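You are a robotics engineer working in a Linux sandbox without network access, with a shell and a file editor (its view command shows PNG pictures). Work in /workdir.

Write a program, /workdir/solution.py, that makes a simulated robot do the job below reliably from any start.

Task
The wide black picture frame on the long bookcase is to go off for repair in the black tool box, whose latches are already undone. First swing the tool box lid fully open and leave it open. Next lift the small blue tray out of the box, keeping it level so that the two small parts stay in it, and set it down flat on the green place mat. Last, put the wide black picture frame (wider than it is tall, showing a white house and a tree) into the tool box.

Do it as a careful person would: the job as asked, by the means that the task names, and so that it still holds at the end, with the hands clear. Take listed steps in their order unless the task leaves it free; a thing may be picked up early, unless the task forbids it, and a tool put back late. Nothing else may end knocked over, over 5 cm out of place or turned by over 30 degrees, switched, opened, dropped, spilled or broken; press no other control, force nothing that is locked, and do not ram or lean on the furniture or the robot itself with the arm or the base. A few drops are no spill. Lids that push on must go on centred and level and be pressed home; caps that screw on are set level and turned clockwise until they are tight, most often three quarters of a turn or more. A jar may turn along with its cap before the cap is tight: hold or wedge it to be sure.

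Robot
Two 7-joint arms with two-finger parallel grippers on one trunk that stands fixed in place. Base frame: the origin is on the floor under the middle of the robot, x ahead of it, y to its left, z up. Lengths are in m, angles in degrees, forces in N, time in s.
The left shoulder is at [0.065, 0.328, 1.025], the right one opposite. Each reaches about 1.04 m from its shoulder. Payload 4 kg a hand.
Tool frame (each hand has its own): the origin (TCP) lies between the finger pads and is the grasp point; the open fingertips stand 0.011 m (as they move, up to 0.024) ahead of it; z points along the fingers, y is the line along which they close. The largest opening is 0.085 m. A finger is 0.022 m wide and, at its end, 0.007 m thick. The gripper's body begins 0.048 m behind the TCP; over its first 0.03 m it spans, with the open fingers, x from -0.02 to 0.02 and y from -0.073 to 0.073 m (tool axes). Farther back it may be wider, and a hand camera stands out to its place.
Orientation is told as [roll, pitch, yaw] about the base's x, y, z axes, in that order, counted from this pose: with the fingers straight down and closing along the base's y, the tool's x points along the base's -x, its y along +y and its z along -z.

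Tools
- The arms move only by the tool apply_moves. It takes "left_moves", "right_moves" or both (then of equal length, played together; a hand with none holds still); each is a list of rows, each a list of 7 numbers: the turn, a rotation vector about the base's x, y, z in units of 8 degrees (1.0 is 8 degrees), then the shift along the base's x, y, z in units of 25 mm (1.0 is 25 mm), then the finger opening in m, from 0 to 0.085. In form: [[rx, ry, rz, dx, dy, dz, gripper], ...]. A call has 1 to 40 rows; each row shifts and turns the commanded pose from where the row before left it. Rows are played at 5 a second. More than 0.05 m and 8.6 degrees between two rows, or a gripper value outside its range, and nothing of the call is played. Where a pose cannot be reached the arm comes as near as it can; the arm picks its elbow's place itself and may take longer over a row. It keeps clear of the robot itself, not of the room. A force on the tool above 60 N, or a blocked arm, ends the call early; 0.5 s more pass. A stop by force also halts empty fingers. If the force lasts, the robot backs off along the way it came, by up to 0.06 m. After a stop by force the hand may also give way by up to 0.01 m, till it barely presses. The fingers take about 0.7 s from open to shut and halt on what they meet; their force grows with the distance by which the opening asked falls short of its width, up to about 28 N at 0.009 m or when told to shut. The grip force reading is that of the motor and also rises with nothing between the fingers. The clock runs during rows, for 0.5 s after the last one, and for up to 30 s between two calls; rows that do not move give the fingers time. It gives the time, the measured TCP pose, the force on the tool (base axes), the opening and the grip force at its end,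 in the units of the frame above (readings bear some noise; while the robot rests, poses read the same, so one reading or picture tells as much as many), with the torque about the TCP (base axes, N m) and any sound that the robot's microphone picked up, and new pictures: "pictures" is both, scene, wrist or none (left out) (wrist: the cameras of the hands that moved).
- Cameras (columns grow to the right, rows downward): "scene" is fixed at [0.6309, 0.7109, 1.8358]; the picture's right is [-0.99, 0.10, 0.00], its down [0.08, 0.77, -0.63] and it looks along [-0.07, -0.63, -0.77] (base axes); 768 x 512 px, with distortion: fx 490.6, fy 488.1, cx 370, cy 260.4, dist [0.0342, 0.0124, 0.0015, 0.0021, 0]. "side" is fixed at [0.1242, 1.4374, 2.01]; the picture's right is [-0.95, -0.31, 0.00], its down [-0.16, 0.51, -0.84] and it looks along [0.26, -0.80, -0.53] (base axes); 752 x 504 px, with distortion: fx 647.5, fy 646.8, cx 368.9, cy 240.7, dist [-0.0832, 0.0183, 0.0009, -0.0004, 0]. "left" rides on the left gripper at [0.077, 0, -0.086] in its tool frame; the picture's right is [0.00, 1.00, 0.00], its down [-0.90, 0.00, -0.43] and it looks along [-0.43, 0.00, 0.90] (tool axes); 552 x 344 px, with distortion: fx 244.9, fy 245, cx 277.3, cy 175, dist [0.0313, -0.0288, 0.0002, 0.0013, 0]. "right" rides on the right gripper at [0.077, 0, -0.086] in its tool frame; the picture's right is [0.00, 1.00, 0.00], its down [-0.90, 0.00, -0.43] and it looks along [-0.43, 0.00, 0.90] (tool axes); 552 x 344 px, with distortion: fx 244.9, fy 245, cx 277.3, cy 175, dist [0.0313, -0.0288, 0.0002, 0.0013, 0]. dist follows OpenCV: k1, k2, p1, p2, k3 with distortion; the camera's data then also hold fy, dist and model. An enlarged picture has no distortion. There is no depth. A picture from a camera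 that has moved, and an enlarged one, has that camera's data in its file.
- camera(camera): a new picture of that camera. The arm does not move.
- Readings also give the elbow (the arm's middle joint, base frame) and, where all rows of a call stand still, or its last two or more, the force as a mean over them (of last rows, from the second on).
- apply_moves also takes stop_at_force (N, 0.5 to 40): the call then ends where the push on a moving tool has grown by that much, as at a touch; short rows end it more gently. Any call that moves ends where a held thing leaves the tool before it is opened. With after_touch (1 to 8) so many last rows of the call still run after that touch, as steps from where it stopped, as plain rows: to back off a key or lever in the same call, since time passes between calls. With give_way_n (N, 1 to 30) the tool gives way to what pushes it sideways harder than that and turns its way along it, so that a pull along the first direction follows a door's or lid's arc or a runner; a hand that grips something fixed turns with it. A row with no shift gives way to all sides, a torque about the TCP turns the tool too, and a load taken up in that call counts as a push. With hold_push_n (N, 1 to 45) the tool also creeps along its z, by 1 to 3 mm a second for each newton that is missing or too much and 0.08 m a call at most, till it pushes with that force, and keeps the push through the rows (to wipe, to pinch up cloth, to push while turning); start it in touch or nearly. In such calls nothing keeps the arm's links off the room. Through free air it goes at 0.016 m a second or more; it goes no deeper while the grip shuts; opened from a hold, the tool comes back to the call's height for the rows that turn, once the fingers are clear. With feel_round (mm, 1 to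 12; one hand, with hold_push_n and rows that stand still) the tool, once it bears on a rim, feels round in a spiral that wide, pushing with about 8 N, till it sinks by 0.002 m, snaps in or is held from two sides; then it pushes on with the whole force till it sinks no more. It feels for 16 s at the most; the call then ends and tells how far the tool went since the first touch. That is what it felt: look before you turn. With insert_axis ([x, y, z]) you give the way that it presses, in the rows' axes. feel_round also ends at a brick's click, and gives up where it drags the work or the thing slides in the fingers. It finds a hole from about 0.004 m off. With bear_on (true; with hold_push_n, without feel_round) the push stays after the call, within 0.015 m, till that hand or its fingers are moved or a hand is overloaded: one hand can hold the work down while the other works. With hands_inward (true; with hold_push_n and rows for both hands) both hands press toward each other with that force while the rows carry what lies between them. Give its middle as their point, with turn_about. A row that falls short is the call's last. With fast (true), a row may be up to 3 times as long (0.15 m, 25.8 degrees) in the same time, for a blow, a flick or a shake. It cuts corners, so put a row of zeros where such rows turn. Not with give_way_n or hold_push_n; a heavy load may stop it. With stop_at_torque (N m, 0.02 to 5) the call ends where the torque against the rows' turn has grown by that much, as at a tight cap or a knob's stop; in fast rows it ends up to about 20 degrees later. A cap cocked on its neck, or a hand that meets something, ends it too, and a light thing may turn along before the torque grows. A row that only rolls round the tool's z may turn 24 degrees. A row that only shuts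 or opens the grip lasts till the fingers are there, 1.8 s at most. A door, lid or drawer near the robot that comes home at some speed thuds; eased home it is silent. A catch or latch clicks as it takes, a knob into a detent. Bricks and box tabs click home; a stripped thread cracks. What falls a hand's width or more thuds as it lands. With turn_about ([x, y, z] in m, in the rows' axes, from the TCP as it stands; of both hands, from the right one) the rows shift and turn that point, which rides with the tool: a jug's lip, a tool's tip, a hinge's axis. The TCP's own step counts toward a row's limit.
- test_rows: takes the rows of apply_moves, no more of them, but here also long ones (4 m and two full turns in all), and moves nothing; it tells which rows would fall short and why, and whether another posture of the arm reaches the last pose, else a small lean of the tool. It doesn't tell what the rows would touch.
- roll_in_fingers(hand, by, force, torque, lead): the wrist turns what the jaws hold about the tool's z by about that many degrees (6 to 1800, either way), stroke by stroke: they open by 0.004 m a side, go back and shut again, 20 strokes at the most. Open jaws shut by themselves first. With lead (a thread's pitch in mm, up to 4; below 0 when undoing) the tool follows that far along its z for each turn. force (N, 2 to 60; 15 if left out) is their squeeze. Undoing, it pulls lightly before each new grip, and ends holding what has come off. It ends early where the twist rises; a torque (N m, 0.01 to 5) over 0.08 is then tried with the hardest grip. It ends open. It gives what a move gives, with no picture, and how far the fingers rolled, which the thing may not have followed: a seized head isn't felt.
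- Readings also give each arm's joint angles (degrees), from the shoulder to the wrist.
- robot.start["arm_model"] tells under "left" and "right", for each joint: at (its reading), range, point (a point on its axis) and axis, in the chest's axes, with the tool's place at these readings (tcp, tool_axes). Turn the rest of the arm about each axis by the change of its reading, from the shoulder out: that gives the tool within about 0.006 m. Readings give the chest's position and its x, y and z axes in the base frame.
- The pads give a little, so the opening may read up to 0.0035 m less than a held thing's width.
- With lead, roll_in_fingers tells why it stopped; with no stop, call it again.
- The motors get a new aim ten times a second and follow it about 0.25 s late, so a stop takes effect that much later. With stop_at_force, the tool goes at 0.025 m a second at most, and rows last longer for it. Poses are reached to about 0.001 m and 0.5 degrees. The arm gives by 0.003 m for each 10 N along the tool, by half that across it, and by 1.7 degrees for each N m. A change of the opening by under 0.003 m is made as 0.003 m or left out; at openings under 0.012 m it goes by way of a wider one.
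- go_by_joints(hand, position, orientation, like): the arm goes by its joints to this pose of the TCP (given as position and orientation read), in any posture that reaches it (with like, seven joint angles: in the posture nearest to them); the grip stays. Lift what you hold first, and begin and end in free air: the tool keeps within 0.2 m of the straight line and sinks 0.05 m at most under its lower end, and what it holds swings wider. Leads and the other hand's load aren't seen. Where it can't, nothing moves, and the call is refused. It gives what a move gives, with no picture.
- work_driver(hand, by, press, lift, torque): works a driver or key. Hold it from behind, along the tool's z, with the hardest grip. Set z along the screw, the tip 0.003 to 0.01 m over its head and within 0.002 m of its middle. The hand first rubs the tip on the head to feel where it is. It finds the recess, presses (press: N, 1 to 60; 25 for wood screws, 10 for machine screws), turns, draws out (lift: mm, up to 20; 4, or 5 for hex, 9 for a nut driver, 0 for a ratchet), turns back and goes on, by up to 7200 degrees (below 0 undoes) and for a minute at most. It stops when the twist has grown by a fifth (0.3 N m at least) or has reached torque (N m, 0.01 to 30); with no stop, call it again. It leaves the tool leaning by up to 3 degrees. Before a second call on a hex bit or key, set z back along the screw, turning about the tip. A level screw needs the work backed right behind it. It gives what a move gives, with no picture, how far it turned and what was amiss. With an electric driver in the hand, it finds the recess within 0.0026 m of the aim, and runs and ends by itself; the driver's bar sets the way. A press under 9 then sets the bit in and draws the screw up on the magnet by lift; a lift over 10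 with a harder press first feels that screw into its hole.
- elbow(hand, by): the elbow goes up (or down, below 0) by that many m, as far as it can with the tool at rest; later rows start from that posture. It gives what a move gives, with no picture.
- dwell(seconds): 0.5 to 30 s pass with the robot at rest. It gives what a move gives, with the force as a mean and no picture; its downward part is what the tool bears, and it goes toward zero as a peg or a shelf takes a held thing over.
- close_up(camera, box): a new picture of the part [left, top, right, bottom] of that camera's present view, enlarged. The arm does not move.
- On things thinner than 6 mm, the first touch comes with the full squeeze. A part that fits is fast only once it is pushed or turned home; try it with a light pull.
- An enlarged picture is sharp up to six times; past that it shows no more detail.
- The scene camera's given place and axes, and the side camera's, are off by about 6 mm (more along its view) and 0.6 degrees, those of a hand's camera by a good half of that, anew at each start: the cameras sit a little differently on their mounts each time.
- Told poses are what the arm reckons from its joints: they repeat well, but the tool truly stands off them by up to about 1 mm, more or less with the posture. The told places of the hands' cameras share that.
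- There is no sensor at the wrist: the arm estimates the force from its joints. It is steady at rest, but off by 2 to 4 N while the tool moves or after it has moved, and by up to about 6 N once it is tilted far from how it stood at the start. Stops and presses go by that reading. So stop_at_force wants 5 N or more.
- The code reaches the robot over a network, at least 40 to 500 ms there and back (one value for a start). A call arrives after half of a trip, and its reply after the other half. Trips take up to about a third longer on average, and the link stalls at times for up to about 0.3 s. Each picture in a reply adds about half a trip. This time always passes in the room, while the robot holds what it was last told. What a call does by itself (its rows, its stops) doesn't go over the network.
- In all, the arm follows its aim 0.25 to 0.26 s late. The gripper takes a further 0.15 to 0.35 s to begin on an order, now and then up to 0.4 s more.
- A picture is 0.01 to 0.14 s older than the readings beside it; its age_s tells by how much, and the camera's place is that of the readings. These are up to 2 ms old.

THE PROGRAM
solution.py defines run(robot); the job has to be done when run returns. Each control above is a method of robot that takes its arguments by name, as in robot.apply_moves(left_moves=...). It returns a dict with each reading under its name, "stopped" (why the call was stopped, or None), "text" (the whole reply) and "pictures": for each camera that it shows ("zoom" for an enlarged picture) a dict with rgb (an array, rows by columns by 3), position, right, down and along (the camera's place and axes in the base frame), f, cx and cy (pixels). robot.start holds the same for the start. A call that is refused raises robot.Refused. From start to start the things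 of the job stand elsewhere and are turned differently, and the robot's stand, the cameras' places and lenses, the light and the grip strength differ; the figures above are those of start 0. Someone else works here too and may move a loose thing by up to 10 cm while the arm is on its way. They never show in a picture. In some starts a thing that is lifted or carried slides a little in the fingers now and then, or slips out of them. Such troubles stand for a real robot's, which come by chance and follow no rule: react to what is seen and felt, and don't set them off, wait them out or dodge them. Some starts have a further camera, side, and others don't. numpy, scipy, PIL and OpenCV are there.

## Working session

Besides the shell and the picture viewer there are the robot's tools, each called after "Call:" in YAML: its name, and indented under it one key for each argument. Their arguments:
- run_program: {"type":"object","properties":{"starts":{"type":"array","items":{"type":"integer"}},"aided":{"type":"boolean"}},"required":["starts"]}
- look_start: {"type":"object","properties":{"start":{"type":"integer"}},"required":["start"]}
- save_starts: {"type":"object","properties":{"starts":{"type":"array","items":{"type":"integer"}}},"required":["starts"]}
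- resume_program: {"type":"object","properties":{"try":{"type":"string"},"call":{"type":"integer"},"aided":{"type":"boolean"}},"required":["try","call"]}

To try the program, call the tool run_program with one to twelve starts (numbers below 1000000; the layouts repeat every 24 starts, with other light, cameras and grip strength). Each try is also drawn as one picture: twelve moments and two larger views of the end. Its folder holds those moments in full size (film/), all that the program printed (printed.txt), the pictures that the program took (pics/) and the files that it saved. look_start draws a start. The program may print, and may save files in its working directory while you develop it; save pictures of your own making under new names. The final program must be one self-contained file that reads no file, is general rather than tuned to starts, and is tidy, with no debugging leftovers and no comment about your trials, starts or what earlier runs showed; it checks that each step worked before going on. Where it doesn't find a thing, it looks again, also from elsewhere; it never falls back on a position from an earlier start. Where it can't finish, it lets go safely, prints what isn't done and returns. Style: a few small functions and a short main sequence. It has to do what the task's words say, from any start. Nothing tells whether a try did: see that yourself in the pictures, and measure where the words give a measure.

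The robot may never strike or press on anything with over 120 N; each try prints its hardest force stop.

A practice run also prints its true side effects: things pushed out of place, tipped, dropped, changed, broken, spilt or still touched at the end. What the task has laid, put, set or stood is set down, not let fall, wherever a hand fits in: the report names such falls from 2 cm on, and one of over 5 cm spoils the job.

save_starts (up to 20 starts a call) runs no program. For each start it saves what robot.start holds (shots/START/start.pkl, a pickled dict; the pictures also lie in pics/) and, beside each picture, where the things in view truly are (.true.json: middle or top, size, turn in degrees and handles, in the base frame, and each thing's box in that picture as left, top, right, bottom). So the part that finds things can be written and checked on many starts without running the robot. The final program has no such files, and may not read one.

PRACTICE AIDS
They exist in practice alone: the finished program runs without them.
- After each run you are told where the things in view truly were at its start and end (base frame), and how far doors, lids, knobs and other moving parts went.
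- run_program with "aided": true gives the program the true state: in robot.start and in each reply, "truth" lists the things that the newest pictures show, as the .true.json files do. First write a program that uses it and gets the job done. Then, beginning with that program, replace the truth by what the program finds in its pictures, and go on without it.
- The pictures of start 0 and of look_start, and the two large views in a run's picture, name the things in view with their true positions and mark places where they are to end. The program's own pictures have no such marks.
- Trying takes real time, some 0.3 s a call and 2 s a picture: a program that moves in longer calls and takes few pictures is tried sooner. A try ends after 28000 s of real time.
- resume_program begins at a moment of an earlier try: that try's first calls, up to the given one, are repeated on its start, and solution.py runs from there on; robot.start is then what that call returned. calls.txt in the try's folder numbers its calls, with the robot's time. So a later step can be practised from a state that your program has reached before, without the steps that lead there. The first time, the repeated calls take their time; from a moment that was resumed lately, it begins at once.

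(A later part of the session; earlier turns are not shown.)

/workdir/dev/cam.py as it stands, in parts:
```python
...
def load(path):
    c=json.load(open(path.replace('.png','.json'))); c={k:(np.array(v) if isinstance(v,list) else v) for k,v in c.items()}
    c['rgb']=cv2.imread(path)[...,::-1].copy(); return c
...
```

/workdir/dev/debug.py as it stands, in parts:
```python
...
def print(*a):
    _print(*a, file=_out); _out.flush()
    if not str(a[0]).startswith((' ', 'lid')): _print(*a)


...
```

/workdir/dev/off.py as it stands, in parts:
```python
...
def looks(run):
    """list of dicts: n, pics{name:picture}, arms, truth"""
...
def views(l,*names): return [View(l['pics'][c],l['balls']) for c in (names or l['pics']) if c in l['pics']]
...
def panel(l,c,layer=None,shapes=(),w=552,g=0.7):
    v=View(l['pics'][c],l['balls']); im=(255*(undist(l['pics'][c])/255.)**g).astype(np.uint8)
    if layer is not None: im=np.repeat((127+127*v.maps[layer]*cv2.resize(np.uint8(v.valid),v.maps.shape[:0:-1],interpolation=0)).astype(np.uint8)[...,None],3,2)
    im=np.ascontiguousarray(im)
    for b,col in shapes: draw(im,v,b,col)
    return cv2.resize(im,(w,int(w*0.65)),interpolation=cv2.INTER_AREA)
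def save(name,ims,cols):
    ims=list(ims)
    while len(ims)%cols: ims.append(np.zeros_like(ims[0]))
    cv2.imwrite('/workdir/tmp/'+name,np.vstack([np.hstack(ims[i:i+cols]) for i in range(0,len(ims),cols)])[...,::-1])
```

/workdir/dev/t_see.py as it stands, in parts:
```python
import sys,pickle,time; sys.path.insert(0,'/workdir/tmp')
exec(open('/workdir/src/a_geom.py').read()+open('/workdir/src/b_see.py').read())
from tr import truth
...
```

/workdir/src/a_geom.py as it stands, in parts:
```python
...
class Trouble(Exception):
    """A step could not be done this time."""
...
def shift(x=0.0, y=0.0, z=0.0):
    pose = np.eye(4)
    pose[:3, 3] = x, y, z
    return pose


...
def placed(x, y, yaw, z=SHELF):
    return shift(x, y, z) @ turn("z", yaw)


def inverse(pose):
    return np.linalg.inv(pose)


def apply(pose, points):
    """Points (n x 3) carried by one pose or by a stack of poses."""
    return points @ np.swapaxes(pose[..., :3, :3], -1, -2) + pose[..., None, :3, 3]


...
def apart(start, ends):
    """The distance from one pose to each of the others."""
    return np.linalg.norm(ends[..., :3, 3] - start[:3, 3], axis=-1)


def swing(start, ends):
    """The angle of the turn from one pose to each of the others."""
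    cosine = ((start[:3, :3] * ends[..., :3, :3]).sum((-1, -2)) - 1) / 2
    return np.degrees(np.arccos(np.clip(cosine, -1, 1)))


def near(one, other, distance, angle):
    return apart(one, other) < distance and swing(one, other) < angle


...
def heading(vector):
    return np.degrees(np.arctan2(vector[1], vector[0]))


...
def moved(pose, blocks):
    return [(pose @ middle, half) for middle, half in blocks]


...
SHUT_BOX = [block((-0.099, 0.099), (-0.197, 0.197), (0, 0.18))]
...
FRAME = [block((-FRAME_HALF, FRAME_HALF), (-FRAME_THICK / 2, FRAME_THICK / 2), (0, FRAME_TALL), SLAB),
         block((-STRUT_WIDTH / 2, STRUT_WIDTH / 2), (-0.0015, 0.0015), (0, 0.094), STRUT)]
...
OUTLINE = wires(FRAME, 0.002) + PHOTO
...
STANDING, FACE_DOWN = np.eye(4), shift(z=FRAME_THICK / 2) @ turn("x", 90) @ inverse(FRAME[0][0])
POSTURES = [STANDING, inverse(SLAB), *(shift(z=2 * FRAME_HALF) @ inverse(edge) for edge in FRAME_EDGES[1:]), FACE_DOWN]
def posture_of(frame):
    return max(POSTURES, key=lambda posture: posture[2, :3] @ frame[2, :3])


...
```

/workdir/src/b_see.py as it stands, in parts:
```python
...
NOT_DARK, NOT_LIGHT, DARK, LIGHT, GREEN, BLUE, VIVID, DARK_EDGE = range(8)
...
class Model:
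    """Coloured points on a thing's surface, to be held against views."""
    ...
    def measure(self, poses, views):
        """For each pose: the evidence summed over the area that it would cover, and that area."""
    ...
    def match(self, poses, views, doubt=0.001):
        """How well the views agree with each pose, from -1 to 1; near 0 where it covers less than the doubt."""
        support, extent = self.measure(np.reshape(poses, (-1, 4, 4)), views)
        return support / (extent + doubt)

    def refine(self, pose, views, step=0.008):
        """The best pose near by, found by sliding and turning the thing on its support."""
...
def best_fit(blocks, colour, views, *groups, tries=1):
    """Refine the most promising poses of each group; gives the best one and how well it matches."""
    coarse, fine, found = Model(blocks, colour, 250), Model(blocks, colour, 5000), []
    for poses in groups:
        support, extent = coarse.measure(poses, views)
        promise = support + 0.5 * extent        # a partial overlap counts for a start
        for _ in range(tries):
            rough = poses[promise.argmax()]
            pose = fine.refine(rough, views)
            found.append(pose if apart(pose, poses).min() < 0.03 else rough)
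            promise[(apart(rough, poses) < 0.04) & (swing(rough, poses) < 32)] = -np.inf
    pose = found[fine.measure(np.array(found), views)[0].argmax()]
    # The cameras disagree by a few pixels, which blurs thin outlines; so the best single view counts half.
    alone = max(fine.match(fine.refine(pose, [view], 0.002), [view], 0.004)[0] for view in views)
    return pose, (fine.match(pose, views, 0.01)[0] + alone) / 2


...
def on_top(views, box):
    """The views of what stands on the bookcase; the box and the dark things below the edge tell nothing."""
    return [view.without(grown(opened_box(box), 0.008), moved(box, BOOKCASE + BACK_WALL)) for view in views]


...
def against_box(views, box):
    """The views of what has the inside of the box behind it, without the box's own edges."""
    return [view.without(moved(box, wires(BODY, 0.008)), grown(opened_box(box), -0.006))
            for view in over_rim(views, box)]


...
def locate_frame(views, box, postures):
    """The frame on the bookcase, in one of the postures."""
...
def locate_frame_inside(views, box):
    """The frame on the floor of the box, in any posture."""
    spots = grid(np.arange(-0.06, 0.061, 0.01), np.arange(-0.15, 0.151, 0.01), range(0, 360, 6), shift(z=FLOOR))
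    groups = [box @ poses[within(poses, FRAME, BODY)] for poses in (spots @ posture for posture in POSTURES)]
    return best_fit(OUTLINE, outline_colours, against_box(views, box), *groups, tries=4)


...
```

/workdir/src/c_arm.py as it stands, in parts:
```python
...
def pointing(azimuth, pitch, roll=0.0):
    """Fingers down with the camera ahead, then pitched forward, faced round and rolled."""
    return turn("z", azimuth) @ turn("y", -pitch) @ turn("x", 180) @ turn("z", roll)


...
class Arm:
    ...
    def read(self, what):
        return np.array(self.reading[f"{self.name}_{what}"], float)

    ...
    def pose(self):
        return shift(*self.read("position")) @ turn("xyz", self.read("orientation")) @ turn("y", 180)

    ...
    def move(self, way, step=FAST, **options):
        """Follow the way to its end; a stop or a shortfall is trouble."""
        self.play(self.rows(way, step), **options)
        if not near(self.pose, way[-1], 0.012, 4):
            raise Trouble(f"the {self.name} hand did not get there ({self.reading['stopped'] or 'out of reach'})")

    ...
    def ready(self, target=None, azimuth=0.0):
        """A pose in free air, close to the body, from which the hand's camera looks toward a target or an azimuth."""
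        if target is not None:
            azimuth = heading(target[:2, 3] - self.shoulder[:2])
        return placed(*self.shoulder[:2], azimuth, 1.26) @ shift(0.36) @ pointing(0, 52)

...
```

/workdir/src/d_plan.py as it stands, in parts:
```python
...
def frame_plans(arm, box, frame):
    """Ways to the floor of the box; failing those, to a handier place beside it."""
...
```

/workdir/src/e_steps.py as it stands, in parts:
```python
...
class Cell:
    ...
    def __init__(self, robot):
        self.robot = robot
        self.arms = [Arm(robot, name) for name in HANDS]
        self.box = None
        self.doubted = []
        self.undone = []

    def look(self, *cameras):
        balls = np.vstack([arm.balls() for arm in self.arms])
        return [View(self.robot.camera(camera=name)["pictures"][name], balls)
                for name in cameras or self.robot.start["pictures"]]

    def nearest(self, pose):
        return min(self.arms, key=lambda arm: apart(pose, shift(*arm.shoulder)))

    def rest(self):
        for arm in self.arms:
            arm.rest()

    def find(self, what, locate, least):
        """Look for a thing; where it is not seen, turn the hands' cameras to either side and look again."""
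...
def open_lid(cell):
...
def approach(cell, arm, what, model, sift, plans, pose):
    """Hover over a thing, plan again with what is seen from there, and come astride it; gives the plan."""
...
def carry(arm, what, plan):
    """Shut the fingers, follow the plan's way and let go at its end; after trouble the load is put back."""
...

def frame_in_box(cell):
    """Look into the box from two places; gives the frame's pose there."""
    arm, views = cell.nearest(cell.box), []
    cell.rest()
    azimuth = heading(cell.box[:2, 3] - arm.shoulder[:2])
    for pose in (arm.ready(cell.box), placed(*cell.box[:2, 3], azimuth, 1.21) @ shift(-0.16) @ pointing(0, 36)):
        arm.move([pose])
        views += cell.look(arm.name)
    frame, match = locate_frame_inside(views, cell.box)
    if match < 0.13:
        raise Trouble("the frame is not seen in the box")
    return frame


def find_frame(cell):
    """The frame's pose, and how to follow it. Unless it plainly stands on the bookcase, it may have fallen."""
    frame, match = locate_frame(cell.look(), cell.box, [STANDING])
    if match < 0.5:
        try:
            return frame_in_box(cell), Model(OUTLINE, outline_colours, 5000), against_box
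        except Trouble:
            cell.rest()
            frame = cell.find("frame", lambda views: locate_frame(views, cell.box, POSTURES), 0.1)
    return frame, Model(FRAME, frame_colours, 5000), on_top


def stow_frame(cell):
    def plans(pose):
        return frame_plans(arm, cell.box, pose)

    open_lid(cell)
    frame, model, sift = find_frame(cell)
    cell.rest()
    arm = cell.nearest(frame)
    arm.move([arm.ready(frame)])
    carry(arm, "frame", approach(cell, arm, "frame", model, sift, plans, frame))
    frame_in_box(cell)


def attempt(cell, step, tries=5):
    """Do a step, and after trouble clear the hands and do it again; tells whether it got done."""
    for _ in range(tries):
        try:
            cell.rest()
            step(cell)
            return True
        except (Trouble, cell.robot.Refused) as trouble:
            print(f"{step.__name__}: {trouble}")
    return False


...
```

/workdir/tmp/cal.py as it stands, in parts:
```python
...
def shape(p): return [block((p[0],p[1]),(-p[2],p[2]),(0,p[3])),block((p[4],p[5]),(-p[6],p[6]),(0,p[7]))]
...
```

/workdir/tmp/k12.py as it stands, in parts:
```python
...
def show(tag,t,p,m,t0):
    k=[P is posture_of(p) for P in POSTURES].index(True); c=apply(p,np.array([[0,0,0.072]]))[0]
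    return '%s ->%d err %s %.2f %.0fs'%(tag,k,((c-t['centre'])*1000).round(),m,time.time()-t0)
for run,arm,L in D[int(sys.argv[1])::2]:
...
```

```bash
cd /workdir; for s in 135 152 154; do echo == $s; grep -n -B8 -A8 'held thing left' runs/024_start$s/log.txt | cut -c1-250 | head -24; done
```

```text
== 135
84- * confirm frame at [ 577. -340.  930.] yaw 163.5 posture 0 ERR [-3.5  2.3  0.  -0.5] match 0.91 moved 0 mm 0 deg
85-  #109 r t186 n1 p[ 510.7 -336.5 1123.2] o[-17  44 152] F[-0.6  1.2 -2.4] op55.2 q[-14 -10 -13 118   4  24 -25]   
86-  #110 r t190 n8 p[ 576.7 -341.4 1061.7] o[-17  44 152] F[-1.1  1.7 -1. ] op55.2 q[-14   4 -16 118  28  12 -48] {'stop_at_force': 12.0}  
87-  #111 look [('tool box ', [0.796, 0.06, 1.153], 100.0), ('label dis', [0.629, 0.387, 0.943], 0), ('picture f', [0.58, -0.342, 1.002], 0)]
88- * confirm frame at [ 581. -341.  930.] yaw 163.8 posture 0 ERR [ 0.7  1.4  0.  -0.2] match 0.99 moved 4 mm 0 deg
89-  #112 r t192 n1 p[ 575.4 -341.6 1060.9] o[-16  43 152] F[-0.7  1.1 -1.2] op55.2 q[-14   4 -16 118  26  13 -46]   
90-  #113 r t194 n3 p[ 575.5 -341.7 1061.3] o[-16  44 152] F[-0.9  1.3 -1. ] op12.8 q[-14   4 -16 118  26  13 -46] {'pictures': 'wrist'}  
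91-      held [('picture f', [5.0, 1.0, -59.0], 0)]
92:  #114 r t196 n31 p[ 587.3 -341.4 1200.3] o[-17  44 152] F[ 0.1  1.9 -1.5] op0.0 q[-19  -1 -20  96   6  38 -25] {'pictures': 'wrist'} stopped in row 10 (right hand): the held thing left the tool; the comm 
93-      held [('picture f', [49.0, -2.0, -193.0], 10)]
94-  #115 r t199 n3 p[ 587.5 -341.7 1200.1] o[-17  44 152] F[ 0.   2.1 -1.6] op55.6 q[-19  -1 -20  96   6  38 -25]   
95:stow_frame: the right hand did not get there (stopped in row 10 (right hand): the held thing left the tool; the commanded pose is now the measured one)
96-  #116 r t200 n6 p[ 547.8 -337.9 1238.4] o[-17  44 152] F[-0.3  1.4  0.1] op55.6 q[-19  -7 -18  94   1  46 -21]   
97-  #117 r t202 n4 p[ 414.9 -334.8 1260.1] o[  0  52 179] F[-0.6  0.5 -1.8] op55.6 q[ -9 -28  -3 108  -7  48   7]   
98-  #118 r t204 n1 p[ 415.1 -334.9 1260.2] o[  0  52 179] F[-0.8  0.4 -1.6] op85.2 q[ -9 -28  -3 108  -7  48   7]   
99-  #119 r t205 n0 p[ 415.  -328.5 1260.1] o[  0  52 180] F[-0.9  0.4 -2.1] op85.2 q[  0 -28   0 108   0  48   0]   
100-  #120 look [('tool box ', [0.796, 0.06, 1.153], 100.0), ('label dis', [0.629, 0.387, 0.943], 0), ('picture f', [0.636, -0.342, 1.004], 12)]
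101- * lid 100.0 100.0
102- * frame at [ 657. -337.  930.] yaw 154.0 posture 0 ERR [20.8  5.3  3.  -3. ] match 0.61 7.9s
103-  #128 r t218 n1 p[ 414.9 -333.2 1260.3] o[  0  52 179] F[-1.2  0.8 -1.9] op85.2 q[  0 -28   0 108   0  48   0]   
== 152
83- * confirm frame at [ 748. -259.  930.] yaw 137.0 posture 0 ERR [ 2.1 -5.6  0.  -1. ] match 0.82 moved 5 mm 0 deg
84-  #107 r t184 n1 p[ 680.6 -214.9 1116.5] o[-23  58 117] F[-0.1 -0.9  2.4] op55.3 q[-111  -45 -109   84   10   37  -77]   
85-  #108 r t189 n8 p[ 746.1 -261.8 1071.1] o[-23  58 118] F[-1.5 -1.   2.3] op55.3 q[-123  -49 -115   82    6   29  -74] {'stop_at_force': 12.0}  
86-  #109 look [('tool box ', [0.899, 0.062, 1.153], 100.0), ('label dis', [0.73, 0.392, 0.943], 0), ('picture f', [0.746, -0.253, 1.002], 0)]
87- * confirm frame at [ 748. -259.  930.] yaw 136.7 posture 0 ERR [ 1.6 -5.5  0.  -1.3] match 0.98 moved 0 mm 0 deg
88-  #110 r t190 n1 p[ 744.9 -262.3 1072.8] o[-23  58 117] F[-0.7 -0.1  2.6] op55.3 q[-123  -49 -114   81    6   30  -74]   
89-  #111 r t192 n3 p[ 745.2 -262.2 1073. ] o[-23  58 117] F[ 1.2 -0.3  3.1] op12.8 q[-123  -49 -114   81    6   30  -74] {'pictures': 'wrist'}  
90-      held [('picture f', [-0.0, 8.0, -71.0], 0)]
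91:  #112 r t194 n27 p[ 738.3 -261.  1141.8] o[-23  58 117] F[-0.3 -1.8  1.6] op0.0 q[-123  -43 -115   75    9   38  -71] {'pictures': 'wrist'} stopped in row 5 (right hand): the held thing left the tool; the comma 
92-      held [('picture f', [57.0, 13.0, -137.0], 33)]
93-  #113 r t196 n3 p[ 738.3 -261.4 1141.9] o[-23  58 117] F[-0.3 -1.9  1.6] op55.6 q[-123  -43 -115   75    9   38  -71]   
94:stow_frame: the right hand did not get there (stopped in row 5 (right hand): the held thing left the tool; the commanded pose is now the measured one)
95-  #114 r t198 n6 p[ 699.1 -232.7 1169. ] o[-23  58 117] F[ 0.2 -0.9  1.9] op55.6 q[-116  -41 -111   76   10   43  -72]   
96-  #115 r t201 n8 p[ 412.4 -276.3 1259.8] o[   0   52 -171] F[0.  0.3 0.3] op55.6 q[  5 -28  -1 108  -4  48   4]   
97-  #116 r t203 n1 p[ 411.2 -276.6 1259.9] o[   0   52 -171] F[-0.1  0.   0.2] op85.2 q[  5 -28  -1 108  -4  48   4]   
98-  #117 r t204 n0 p[ 415.3 -331.8 1260.1] o[   0   52 -180] F[-0.6  2.1  1.3] op85.2 q[  0 -28   1 108  -1  48   2]   
99-  #118 look [('tool box ', [0.899, 0.063, 1.153], 100.0), ('label dis', [0.73, 0.392, 0.943], 0), ('picture f', [0.832, -0.252, 0.946], 102)]
100- * lid 102.0 100.0
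101- * frame at [ 764. -259.  930.] yaw 104.0 posture 0 ERR [-34.   40.3 -31.3 -40. ] match 0.56 10.1s
102-  #126 r t219 n1 p[ 413.  -294.1 1260.1] o[   0   52 -174] F[-0.6 -1.1  1.8] op85.2 q[  2 -28  -1 108  -2  48   2]   
== 154
115- * confirm frame at [ 662. -299.  930.] yaw -61.2 posture 0 ERR [ 2.5  3.2  0.  -0.2] match 0.88 moved 6 mm 0 deg
116-  #146 r t270 n1 p[ 645.2 -236.1 1123.7] o[ 17  44 131] F[-0.8  2.9 -1.2] op55.1 q[ 19  47 -33  45  68 110 -88]   
117-  #147 r t275 n8 p[ 664.2 -296.9 1061.9] o[ 16  44 130] F[ 0.7  3.9 -2.3] op55.1 q[ 11  46 -32  58  66  99 -94] {'stop_at_force': 12.0}  
118-  #148 look [('tool box ', [0.846, 0.061, 1.153], 100.0), ('label dis', [0.678, 0.377, 0.943], 0), ('picture f', [0.66, -0.302, 1.002], 0)]
119- * confirm frame at [ 662. -299.  930.] yaw -61.2 posture 0 ERR [ 1.5  2.7  0.  -0.2] match 0.96 moved 1 mm 0 deg
120-  #149 r t276 n1 p[ 664.9 -298.  1060.4] o[ 16  44 130] F[-0.5  3.2 -1.9] op55.1 q[ 11  46 -32  58  66  99 -94]   
121-  #150 r t278 n3 p[ 664.6 -298.  1061.1] o[ 17  44 131] F[ 0.3  1.8 -0.9] op12.9 q[ 11  46 -32  57  66  99 -94] {'pictures': 'wrist'}  
122-      held [('picture f', [-2.0, -2.0, -59.0], 0)]
123:  #151 r t280 n32 p[ 653.8 -295.2 1156.1] o[ 17  44 150] F[ 1.6  3.7 -4.5] op0.0 q[  3  33 -40  67  67  91 -78] {'pictures': 'wrist'} stopped in row 10 (right hand): the held thing left the tool; the comm 
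124-      held [('picture f', [31.0, -38.0, -152.0], 12)]
125-  #152 r t282 n3 p[ 653.9 -295.  1156.1] o[ 17  44 150] F[ 1.4  3.  -4.1] op55.1 q[  4  33 -40  67  67  91 -78]   
126:stow_frame: the right hand did not get there (stopped in row 10 (right hand): the held thing left the tool; the commanded pose is now the measured one)
127-  #153 r t284 n6 p[ 629.5 -263.5 1194.3] o[ 17  44 150] F[ 0.7  2.7 -0.2] op55.1 q[  9  31 -40  62  66  97 -76]   
128-  #154 r t286 n7 p[ 412.9 -289.  1259.9] o[   0   52 -173] F[3.6 1.8 0.4] op55.1 q[ 14 -28   4 108   6  48  -6]   
129-  #155 r t288 n1 p[ 413.1 -290.  1259.8] o[   0   52 -173] F[2.5 2.7 0.1] op85.1 q[ 14 -28   4 108   6  48  -5]   
130-  #156 r t289 n0 p[ 414.8 -331.8 1260.1] o[  0  52 180] F[3.9 1.4 0.4] op85.1 q[  0 -28   1 108   0  48   1]   
131-  #157 look [('tool box ', [0.846, 0.061, 1.153], 100.0), ('label dis', [0.678, 0.377, 0.943], 0), ('picture f', [0.685, -0.333, 1.004], 12)]
132- * lid 104.0 100.0
133- * frame at [ 672. -332.  930.] yaw -39.3 posture 0 ERR [-12.8   0.7   3.    1.7] match 0.06 7.5s
134-  #165 l t301 n4 p[ 394.   182.8 1260. ] o[ -1  52 156] F[-3.  -1.3 -1. ] op85.1 q[ 13 -27  -4 107  -8  48   9]   
```

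```bash
cd /workdir; cat > tmp/m1.py <<'E'
exec(open('/workdir/dev/off.py').read())
# collect shelf looks (both arms at rest, tray on the mat) and peek pairs
S=[];P=[]
for run in sorted(glob.glob('/workdir/runs/02[24]_*')):
    L=looks(run); seen=set()
    for i,l in enumerate(L):
        T=l['T']
        if 'tray' not in T or 'frame_t' not in T or T['lid']<90 or abs((inverse(T['box'])@T['tray'])[1,3])<0.2: continue
        key=tuple(np.round(T['frame_t']['centre'],2))
        if len(l['pics'])>=3 and all(near(a.pose,a.ready(),0.012,3) for a in l['arms']) and key not in seen:
            seen.add(key); S.append((run[14:],l))
        if len(l['pics'])==1 and i and len(L[i-1]['pics'])==1 and '024' in run and any(abs(a.pose[2,3]-1.21)<0.004 for a in l['arms']): P.append((run[14:],L[i-1],l))
    del L
pickle.dump(S,open('/workdir/tmp/m_shelf.pkl','wb')); pickle.dump(P,open('/workdir/tmp/m_peek.pkl','wb'))
for r,l in S: print(r,l['n'],list(l['pics']),(inverse(l['T']['box'])@shift(*l['T']['frame_t']['centre']))[:3,3]*1000,l['T']['frame_t']['tilt'])
print()
for r,a,l in P: print(r,l['n'],list(l['pics']),(inverse(l['T']['box'])@shift(*l['T']['frame_t']['centre']))[:3,3]*1000,l['T']['frame_t']['tilt'])
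E
python3 tmp/m1.py
```

```text
022_start101 82 ['scene', 'right', 'left', 'side'] [  -3. -381.   72.] 0
022_start103 85 ['scene', 'right', 'left', 'side'] [ -92. -397.   72.] 0
022_start104 120 ['scene', 'right', 'left', 'side'] [  17.1 -310.9   72. ] 0
022_start105 85 ['scene', 'right', 'left', 'side'] [ 108.5 -449.    72. ] 0
022_start107 85 ['scene', 'right', 'left', 'side'] [ 123.5 -349.8   72. ] 0
022_start108 85 ['scene', 'right', 'left', 'side'] [ 141. -383.   72.] 0
022_start110 82 ['scene', 'right', 'left', 'side'] [   2. -344.   72.] 0
022_start110 117 ['scene', 'right', 'left', 'side'] [  -6. -348.   72.] 0
022_start112 82 ['scene', 'right', 'left', 'side'] [ 119.  -300.1   72. ] 0
022_start112 140 ['scene', 'right', 'left', 'side'] [-14.4 -34.8  20. ] 102
022_start116 82 ['scene', 'right', 'left', 'side'] [  41.2 -459.9   72. ] 0
022_start119 82 ['scene', 'right', 'left', 'side'] [  62.8 -471.1   72. ] 0
022_start98 82 ['scene', 'right', 'left', 'side'] [  47. -400.   72.] 0
022_start99 116 ['scene', 'right', 'left', 'side'] [ -27. -293.   72.] 0
024_start134 82 ['scene', 'right', 'left', 'side'] [   2. -344.   72.] 0
024_start135 85 ['scene', 'right', 'left', 'side'] [ -51. -402.   72.] 0
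024_start135 120 ['scene', 'right', 'left', 'side'] [   5. -402.   74.] 12
024_start136 82 ['scene', 'right', 'left', 'side'] [ 123. -302.   72.] 0
024_start137 82 ['scene', 'right', 'left', 'side'] [ -73. -379.   72.] 0
024_start140 106 ['scene', 'right', 'left', 'side'] [  47.3 -461.7   72. ] 0
024_start145 76 ['scene', 'right', 'left', 'side'] [ -20. -332.   72.] 0
024_start147 79 ['scene', 'right', 'left', 'side'] [ -24. -291.   72.] 0
024_start149 82 ['scene', 'right', 'left', 'side'] [  -0.4 -383.2   72. ] 0
024_start151 86 ['scene', 'right', 'left', 'side'] [ -87. -399.   72.] 0
024_start152 83 ['scene', 'right', 'left', 'side'] [   9.9 -314.1   72. ] 0
024_start152 118 ['scene', 'right', 'left', 'side'] [  95.9 -313.9   16. ] 102
024_start154 83 ['scene', 'right', 'left', 'side'] [ -23.6 -361.7   72. ] 0
024_start154 157 ['scene', 'right', 'left', 'side'] [   1.1 -393.    74. ] 12
024_start156 79 ['scene', 'right', 'left', 'side'] [ 134.2 -382.3   72. ] 0

024_start134 99 ['left'] [   2. -344.   72.] 0
024_start134 126 ['left'] [   2. -344.   72.] 0
024_start134 153 ['left'] [   2. -344.   72.] 0
024_start134 187 ['left'] [   2. -344.   72.] 0
024_start134 221 ['left'] [   2. -344.   72.] 0
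024_start134 254 ['left'] [ -2. -66.  76.] 0
024_start135 153 ['left'] [  2. -45.  76.] 0
024_start136 122 ['left'] [  3. -51.  76.] 0
024_start137 122 ['left'] [  1. -56.  76.] 0
024_start140 125 ['right'] [  47.3 -461.7   72. ] 0
024_start140 150 ['right'] [  47.3 -461.7   72. ] 0
024_start140 167 ['right'] [  47.3 -461.7   72. ] 0
024_start140 184 ['right'] [  47.3 -461.7   72. ] 0
024_start140 215 ['right'] [-2.2 29.  76. ] 0
024_start145 114 ['left'] [  0. -62.  76.] 0
024_start147 119 ['left'] [ -5. -35.  76.] 0
024_start149 99 ['left'] [  -0.4 -383.2   72. ] 0
024_start149 132 ['left'] [ -4.9 -58.2  76. ] 0
024_start151 145 ['left'] [ -1. -27.  76.] 0
024_start154 102 ['left'] [ -23.6 -361.7   72. ] 0
024_start154 129 ['left'] [ -23.6 -361.7   72. ] 0
024_start154 168 ['left'] [   1.1 -393.    74. ] 12
024_start154 202 ['left'] [   1.1 -393.    74. ] 12
024_start154 236 ['left'] [  0.4 -59.9  76. ] 0
024_start156 117 ['left'] [ -0.6 -56.9  76. ] 0
```

```bash
cd /workdir; cat > tmp/m2.py <<'E'
exec(open('/workdir/dev/off.py').read())
P=pickle.load(open('/workdir/tmp/m_peek.pkl','rb'))
ims=[]
for r,a,l in P:
    if (r[-3:],l['n']) not in (('134',99),('140',150),('140',215),('151',145)): continue
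    c=list(l['pics'])[0]; box=l['T']['box']
    vs=views(a)+views(l); p,m=locate_frame_inside(vs,box); print(r,m)
    sh=[(moved(p,FRAME),(255,0,0))]
    for x in (a,l):
        ims.append(panel(x,c,None,sh,w=480,g=0.45))
    v=against_box(views(l),box)[0]
    im=np.repeat((127+127*v.maps[DARK_EDGE]*cv2.resize(np.uint8(v.valid),v.maps.shape[:0:-1],interpolation=0)).astype(np.uint8)[...,None],3,2)
    ims.append(cv2.resize(im,(480,312)))
save('m2.png',ims,3)
E
python3 tmp/m2.py
```

```text
024_start134 0.24211731203029868
024_start140 0.12115227799027718
024_start140 0.18191156699182204
024_start151 0.18101485565425332
```

View /workdir/tmp/m2.png

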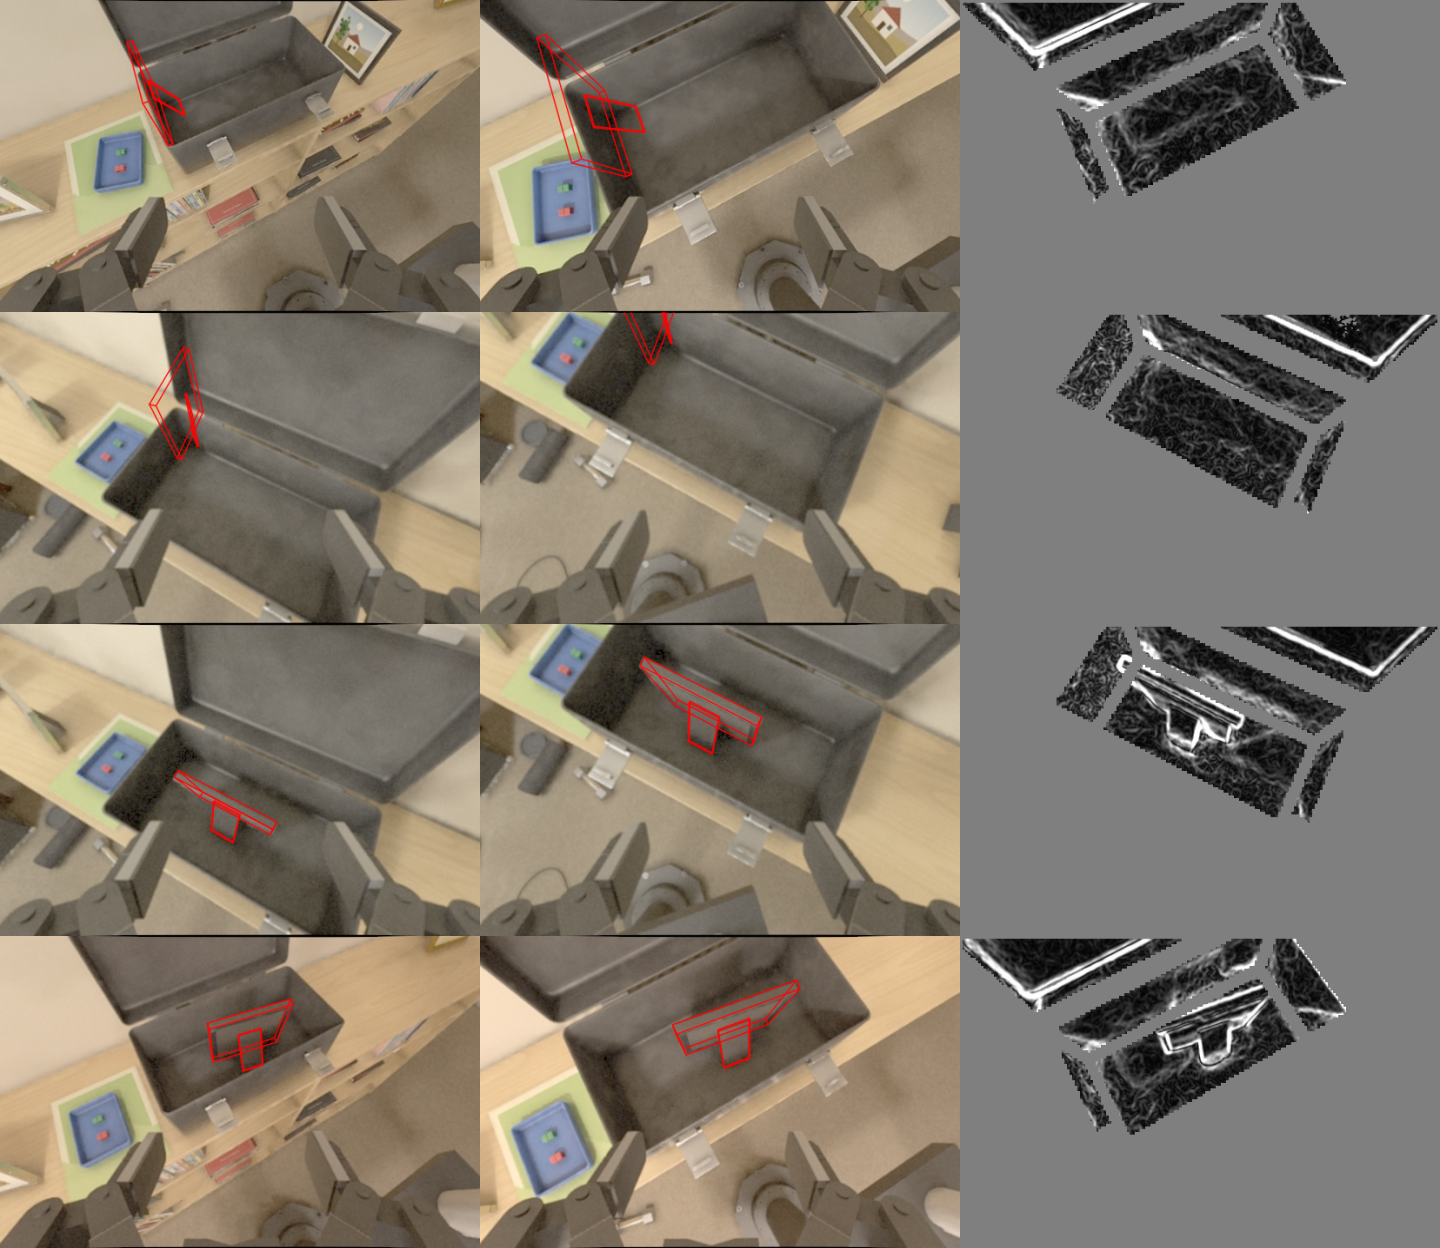

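```bash
cd /workdir; python3 - <<'E'
import re
p='src/b_see.py'; s=open(p).read()
s=s.replace("""            pose = fine.refine(rough, views)
            found.append(pose if apart(pose, poses).min() < 0.03 else rough)
""","""            pose = fine.refine(rough, views)
            found.append(pose if near(pose, poses, 0.02, 15).any() else rough)
""").replace("promise[(apart(rough, poses) < 0.04) & (swing(rough, poses) < 32)] = -np.inf","promise[near(rough, poses, 0.04, 32)] = -np.inf")
open(p,'w').write(s)
p='src/a_geom.py'; s=open(p).read()
s=s.replace("""def near(one, other, distance, angle):
    return apart(one, other) < distance and swing(one, other) < angle""","""def near(start, ends, distance, angle):
    return (apart(start, ends) < distance) & (swing(start, ends) < angle)""")
open(p,'w').write(s)
E
cat > tmp/m3.py <<'E'
exec(open('/workdir/dev/off.py').read())
P=pickle.load(open('/workdir/tmp/m_peek.pkl','rb'))
def show(t,p,m):
    k=[P is posture_of(p) for P in POSTURES].index(True); c=apply(p,np.array([[0,0,0.072]]))[0]
    return '->%d err %s %.2f'%(k,((c-t['centre'])*1000).round(),m)
for r,a,l in P[int(sys.argv[1])::2]:
    box=l['T']['box']@shift(0.002,-0.002); t=l['T']['frame_t']; inside=abs((inverse(box)@shift(*t['centre']))[1,3])<0.2
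    print('IN ' if inside else 'out',r,l['n'],show(t,*locate_frame_inside(views(a)+views(l),box)),flush=True)
E
(python3 tmp/m3.py 0 > tmp/m3a.txt & python3 tmp/m3.py 1 > tmp/m3b.txt; wait); sort tmp/m3a.txt tmp/m3b.txt
```

```text
IN  024_start134 254 ->1 err [ 7. -4.  3.] 0.52
IN  024_start135 153 ->0 err [ 9. -3.  0.] 0.50
IN  024_start136 122 ->0 err [4. 0. 0.] 0.52
IN  024_start137 122 ->3 err [-5.  7. 14.] 0.48
IN  024_start140 215 ->0 err [ 3. -0.  0.] 0.18
IN  024_start145 114 ->0 err [-5.  1.  0.] 0.18
IN  024_start147 119 ->0 err [-5. -2.  0.] 0.40
IN  024_start149 132 ->0 err [10. -8.  0.] 0.47
IN  024_start151 145 ->0 err [1. 5. 0.] 0.18
IN  024_start154 236 ->0 err [-2. -3.  0.] 0.23
IN  024_start156 117 ->1 err [ 6. -5.  3.] 0.47
out 024_start134 126 ->4 err [ 14. 460. -52.] -0.22
out 024_start134 153 ->4 err [ 13. 461. -52.] -0.24
out 024_start134 187 ->4 err [ 13. 460. -52.] -0.21
out 024_start134 221 ->4 err [ 12. 459. -52.] -0.20
out 024_start134 99 ->3 err [ 70. 244.  18.] -0.24
out 024_start140 125 ->3 err [398. 435.  18.] -0.21
out 024_start140 150 ->3 err [430. 466.  18.] -0.12
out 024_start140 167 ->2 err [424. 404.  18.] -0.20
out 024_start140 184 ->2 err [392. 456.  18.] -0.31
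out 024_start149 99 ->2 err [ 73. 480.  18.] -0.08
out 024_start154 102 ->3 err [ 47. 520.  18.] -0.03
out 024_start154 129 ->3 err [ 48. 511.  18.] -0.03
out 024_start154 168 ->3 err [ 23. 542.  16.] -0.03
out 024_start154 202 ->3 err [ 23. 542.  16.] -0.04
```

```bash
cd /workdir; cat > tmp/m4.py <<'E'
exec(open('/workdir/dev/off.py').read())
S=pickle.load(open('/workdir/tmp/m_shelf.pkl','rb'))
D=pickle.load(open('/workdir/tmp/k7.pkl','rb'))
S=[x for x in S if x[0][:3]=='024' or x[0][-3:] in ('112','116','101')]+[(run[-12:],L[0]) for run,arm,L in D]
fine=Model(FRAME,frame_colours,5000)
for r,l in S[int(sys.argv[1])::2]:
    box=l['T']['box']@shift(0.002,-0.002); t=l['T']['frame_t']; inside=abs((inverse(box)@shift(*t['centre']))[1,3])<0.2
    V=views(l); out=[]
    for P in POSTURES:
        p,m=locate_frame(V,box,[P]); c=apply(p,np.array([[0,0,0.072]]))[0]
        s,e=fine.measure(p[None],on_top(V,box))
        out.append('%4.0fmm m%.2f s%.3f'%(np.linalg.norm(c-t['centre'])*1000,m,s[0]))
    print('IN ' if inside else 'out',r,'%3d'%t['tilt'],' | '.join(out),flush=True)
E
(timeout 570 python3 tmp/m4.py 0 > tmp/m4a.txt & timeout 570 python3 tmp/m4.py 1 > tmp/m4b.txt; wait); sort tmp/m4a.txt tmp/m4b.txt
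```

```text
IN  022_start112 102  752mm m-0.23 s-0.009 |  761mm m-0.22 s-0.008 |  762mm m-0.20 s-0.006 |  764mm m-0.19 s-0.006 |  707mm m-0.84 s-0.037
IN  023_start120 102  232mm m-0.22 s-0.011 |  257mm m-0.23 s-0.008 |  258mm m-0.21 s-0.007 |  270mm m-0.20 s-0.007 |  286mm m-0.63 s-0.030
IN  023_start121  12  775mm m-0.20 s-0.007 |  784mm m-0.18 s-0.006 |  783mm m-0.15 s-0.005 |  785mm m-0.13 s-0.004 |  251mm m-0.75 s-0.032
IN  023_start122  12  190mm m-0.20 s-0.010 |  291mm m-0.21 s-0.007 |  217mm m-0.12 s-0.007 |  303mm m-0.19 s-0.006 |  254mm m-0.52 s-0.028
IN  023_start123  12  790mm m-0.16 s-0.005 |  799mm m-0.14 s-0.004 |  798mm m-0.14 s-0.004 |  800mm m-0.13 s-0.004 |  242mm m-0.64 s-0.040
IN  023_start124   0  761mm m-0.26 s-0.011 |  771mm m-0.25 s-0.010 |  770mm m-0.20 s-0.007 |  771mm m-0.21 s-0.007 |  776mm m-0.84 s-0.035
out 022_start101   0    3mm m0.26 s0.010 |   15mm m0.10 s0.004 |   21mm m0.04 s-0.001 |   24mm m0.07 s-0.000 |  174mm m-0.66 s-0.047
out 022_start112   0    8mm m0.88 s0.074 |    7mm m0.78 s0.079 |   30mm m0.70 s0.074 |   35mm m0.68 s0.070 |   90mm m0.37 s0.059
out 022_start116   0    6mm m0.43 s0.006 |   19mm m0.35 s0.005 |   54mm m0.30 s0.004 |   37mm m0.30 s0.004 |   95mm m-0.08 s0.004
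out 024_start134   0    4mm m0.45 s0.015 |   19mm m0.13 s0.003 |   20mm m0.13 s0.002 |   19mm m0.11 s0.001 |  216mm m-0.54 s-0.037
out 024_start135   0    4mm m0.63 s0.024 |   24mm m0.26 s0.013 |   42mm m0.24 s0.008 |   41mm m0.22 s0.009 |   68mm m-0.62 s-0.043
out 024_start135  12   21mm m0.61 s0.025 |    2mm m0.76 s0.047 |   22mm m0.61 s0.031 |   30mm m0.55 s0.034 |   73mm m-0.30 s0.013
out 024_start136   0   11mm m0.87 s0.062 |    7mm m0.78 s0.065 |   32mm m0.71 s0.063 |   35mm m0.68 s0.059 |  103mm m0.40 s0.049
out 024_start137   0    5mm m0.71 s0.043 |   16mm m0.27 s0.023 |   37mm m0.29 s0.020 |   38mm m0.22 s0.017 |   57mm m-0.47 s-0.007
out 024_start140   0   13mm m0.50 s0.009 |   22mm m0.43 s0.009 |   85mm m0.41 s0.008 |   83mm m0.42 s0.008 |  112mm m-0.03 s0.006
out 024_start145   0    5mm m0.79 s0.070 |   15mm m0.50 s0.056 |   32mm m0.41 s0.041 |   24mm m0.37 s0.042 |   88mm m0.04 s0.042
out 024_start147   0    5mm m0.73 s0.049 |    5mm m0.45 s0.043 |   42mm m0.54 s0.042 |   43mm m0.54 s0.044 |   85mm m0.02 s0.038
out 024_start149   0    3mm m0.31 s0.011 |   11mm m0.12 s0.003 |   22mm m0.09 s0.002 |   25mm m0.13 s0.004 |  146mm m-0.68 s-0.040
out 024_start151   0    2mm m0.71 s0.043 |   18mm m0.27 s0.023 |   34mm m0.28 s0.022 |   34mm m0.22 s0.017 |   58mm m-0.40 s0.003
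out 024_start152   0    5mm m0.81 s0.058 |   10mm m0.63 s0.056 |   22mm m0.56 s0.053 |   34mm m0.58 s0.050 |   90mm m0.17 s0.042
out 024_start152 102   88mm m0.56 s0.042 |   83mm m0.55 s0.041 |  110mm m0.52 s0.033 |  113mm m0.54 s0.036 |   10mm m0.41 s0.067
out 024_start154   0    9mm m0.40 s0.017 |   17mm m0.21 s0.008 |   27mm m0.13 s0.004 |   24mm m0.11 s0.003 |  152mm m-0.65 s-0.026
out 024_start154  12   13mm m0.06 s-0.003 |    9mm m0.29 s0.011 |   34mm m0.10 s-0.000 |   28mm m0.07 s-0.002 |  137mm m-0.69 s-0.054
out 024_start156   0    3mm m0.86 s0.059 |    8mm m0.68 s0.055 |   34mm m0.53 s0.046 |   39mm m0.49 s0.042 |   71mm m0.25 s0.036
```

```bash
cd /workdir; python3 - <<'E'
p='src/b_see.py'; s=open(p).read()
s=s.replace("pose = found[fine.measure(np.array(found), views)[0].argmax()]","pose = found[fine.match(found, views, 0.03).argmax()]")
open(p,'w').write(s)
E
cat > tmp/m5.py <<'E'
exec(open('/workdir/dev/off.py').read())
S=pickle.load(open('/workdir/tmp/m_shelf.pkl','rb'))
D=pickle.load(open('/workdir/tmp/k7.pkl','rb'))
S=[(run[-12:],L[0]) for run,arm,L in D][5:]+[x for x in S if x[0][-3:] in ('112','116','101','135','136','140','152','154','156')]
for r,l in S[int(sys.argv[1])::2]:
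    box=l['T']['box']@shift(0.002,-0.002); t=l['T']['frame_t']; at=(inverse(box)@shift(*t['centre']))[:3,3]
    p,m=locate_frame(views(l),box,POSTURES); c=apply(p,np.array([[0,0,0.072]]))[0]
    print('IN ' if abs(at[1])<0.2 else 'out',r,'tilt %3d'%t['tilt'],at*1000,'->',[P is posture_of(p) for P in POSTURES].index(True),'%4.0fmm m%.2f'%(np.linalg.norm(c-t['centre'])*1000,m),flush=True)
E
(python3 tmp/m5.py 0 > tmp/m5a.txt & python3 tmp/m5.py 1 > tmp/m5b.txt; wait); sort tmp/m5a.txt tmp/m5b.txt
```

```text
IN  022_start112 tilt 102 [-16.4 -32.8  20. ] -> 3  764mm m-0.19
IN  023_start125 tilt  98 [   8.1 -105.5   25. ] -> 1  835mm m-0.10
IN  023_start127 tilt  90 [-6. 62. 90.] -> 3  201mm m-0.03
IN  023_start130 tilt  12 [ 23. -60.  78.] -> 2  792mm m-0.15
IN  023_start131 tilt  12 [ -6.7 -27.1  78. ] -> 3  756mm m-0.09
IN  023_start133 tilt   0 [  7. -10.  76.] -> 3  720mm m-0.16
out 022_start101 tilt   0 [  -5. -379.   72.] -> 0    3mm m0.26
out 022_start112 tilt   0 [ 117.  -298.1   72. ] -> 0    8mm m0.88
out 022_start116 tilt   0 [  39.2 -457.9   72. ] -> 0    6mm m0.43
out 023_start126 tilt  90 [ -70. -335.   86.] -> 3    1mm m0.37
out 023_start128 tilt  12 [ -33.1 -284.4   74. ] -> 1    3mm m0.84
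out 024_start135 tilt   0 [ -53. -400.   72.] -> 0    4mm m0.63
out 024_start135 tilt  12 [   3. -400.   74.] -> 1    2mm m0.76
out 024_start136 tilt   0 [ 121. -300.   72.] -> 0   12mm m0.87
out 024_start140 tilt   0 [  45.3 -459.7   72. ] -> 0   13mm m0.50
out 024_start152 tilt   0 [   7.9 -312.1   72. ] -> 0    5mm m0.81
out 024_start152 tilt 102 [  93.9 -311.9   16. ] -> 4   10mm m0.41
out 024_start154 tilt   0 [ -25.6 -359.7   72. ] -> 0    9mm m0.40
out 024_start154 tilt  12 [  -0.9 -391.    74. ] -> 1    9mm m0.29
out 024_start156 tilt   0 [ 132.2 -380.3   72. ] -> 0    3mm m0.86
```

```bash
cd /workdir; python3 - <<'E'
p='src/e_steps.py'; s=open(p).read()
a=s.index("def frame_in_box(cell):"); b=s.index("def attempt(")
s=s[:a]+'''def frame_in_box(cell):
    """Look into the box from two places; gives the frame's pose there, or None."""
    arm, views = cell.nearest(cell.box), []
    cell.rest()
    azimuth = heading(cell.box[:2, 3] - arm.shoulder[:2])
    for pose in (arm.ready(cell.box), placed(*cell.box[:2, 3], azimuth, 1.21) @ shift(-0.16) @ pointing(0, 36)):
        arm.move([pose])
        views += cell.look(arm.name)
    arm.rest()
    frame, match = locate_frame_inside(views, cell.box)
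    return frame if match > 0.07 else None


def find_frame(cell):
    """The frame's pose, and how to follow it. It stands at first; later it may have fallen, also into the box."""
    postures, cell.frame_postures = cell.frame_postures, POSTURES
    frame = frame_in_box(cell) if postures is POSTURES else None
    if frame is not None:
        return frame, Model(OUTLINE, outline_colours, 5000), against_box
    frame = cell.find("frame", lambda views: locate_frame(views, cell.box, postures), 0.1)
    return frame, Model(FRAME, frame_colours, 5000), on_top


def stow_frame(cell):
    def plans(pose):
        return frame_plans(arm, cell.box, pose)

    open_lid(cell)
    frame, model, sift = find_frame(cell)
    cell.rest()
    arm = cell.nearest(frame)
    arm.move([arm.ready(frame)])
    carry(arm, "frame", approach(cell, arm, "frame", model, sift, plans, frame))
    if frame_in_box(cell) is None:
        raise Trouble("the frame is not seen in the box")


'''+s[b:]
s=s.replace("        self.doubted = []\n","        self.frame_postures = [STANDING]\n        self.doubted = []\n")
open(p,'w').write(s)
E
cat dev/res.sh; ls dev; grep -l resumed_cell tmp/*.py dev/*.py | head; cat > tmp/m6.py <<'E'
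exec(open('/workdir/dev/off.py').read())
L=looks('/workdir/runs/024_start140'); l=L[2]; print([ (x['n'],list(x['pics'])) for x in L[:4]])
box=l['T']['box']; m=Model(SHUT_BOX,DARK,20000); V=views(l); p=m.refine(box,V,0.0075)
for v,c in zip(V,l['pics']): print(c,m.measure(np.array([box,p]),[v]))
sh=[(moved(box,SHUT_BOX),(0,255,0)),(moved(p,SHUT_BOX),(255,0,0))]
save('m6.png',[panel(l,c,y,sh) for c in ('right','left','scene') for y in (None,DARK)],2)
E
python3 tmp/m6.py
```

```text
#!/bin/bash
# dev/res.sh file : dev build whose _run(robot) comes from the file; resumed_cell(robot) gives a Cell with the true box
cd /workdir; cat src/[a-e]_*.py dev/debug.py dev/res_lib.py $1 > solution.py; python3 -m py_compile solution.py; rm -rf __pycache__
base.py
build.sh
cam.py
debug.py
exp.sh
exp_lib.py
mont.py
off.py
res.sh
res_lib.py
t_plan.py
t_see.py
tmp/r1.py
dev/res_lib.py
[(5, ['scene', 'right', 'left', 'side']), (10, ['scene', 'right', 'left', 'side']), (16, ['scene', 'right', 'left', 'side']), (22, ['scene', 'right', 'left', 'side'])]
scene (array([0.1, 0.1]), array([0.1, 0.1]))
right (array([0. , 0.1]), array([1.1, 1.1]))
left (array([0., 0.]), array([0., 0.]))
side (array([0., 0.]), array([0., 0.]))
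```

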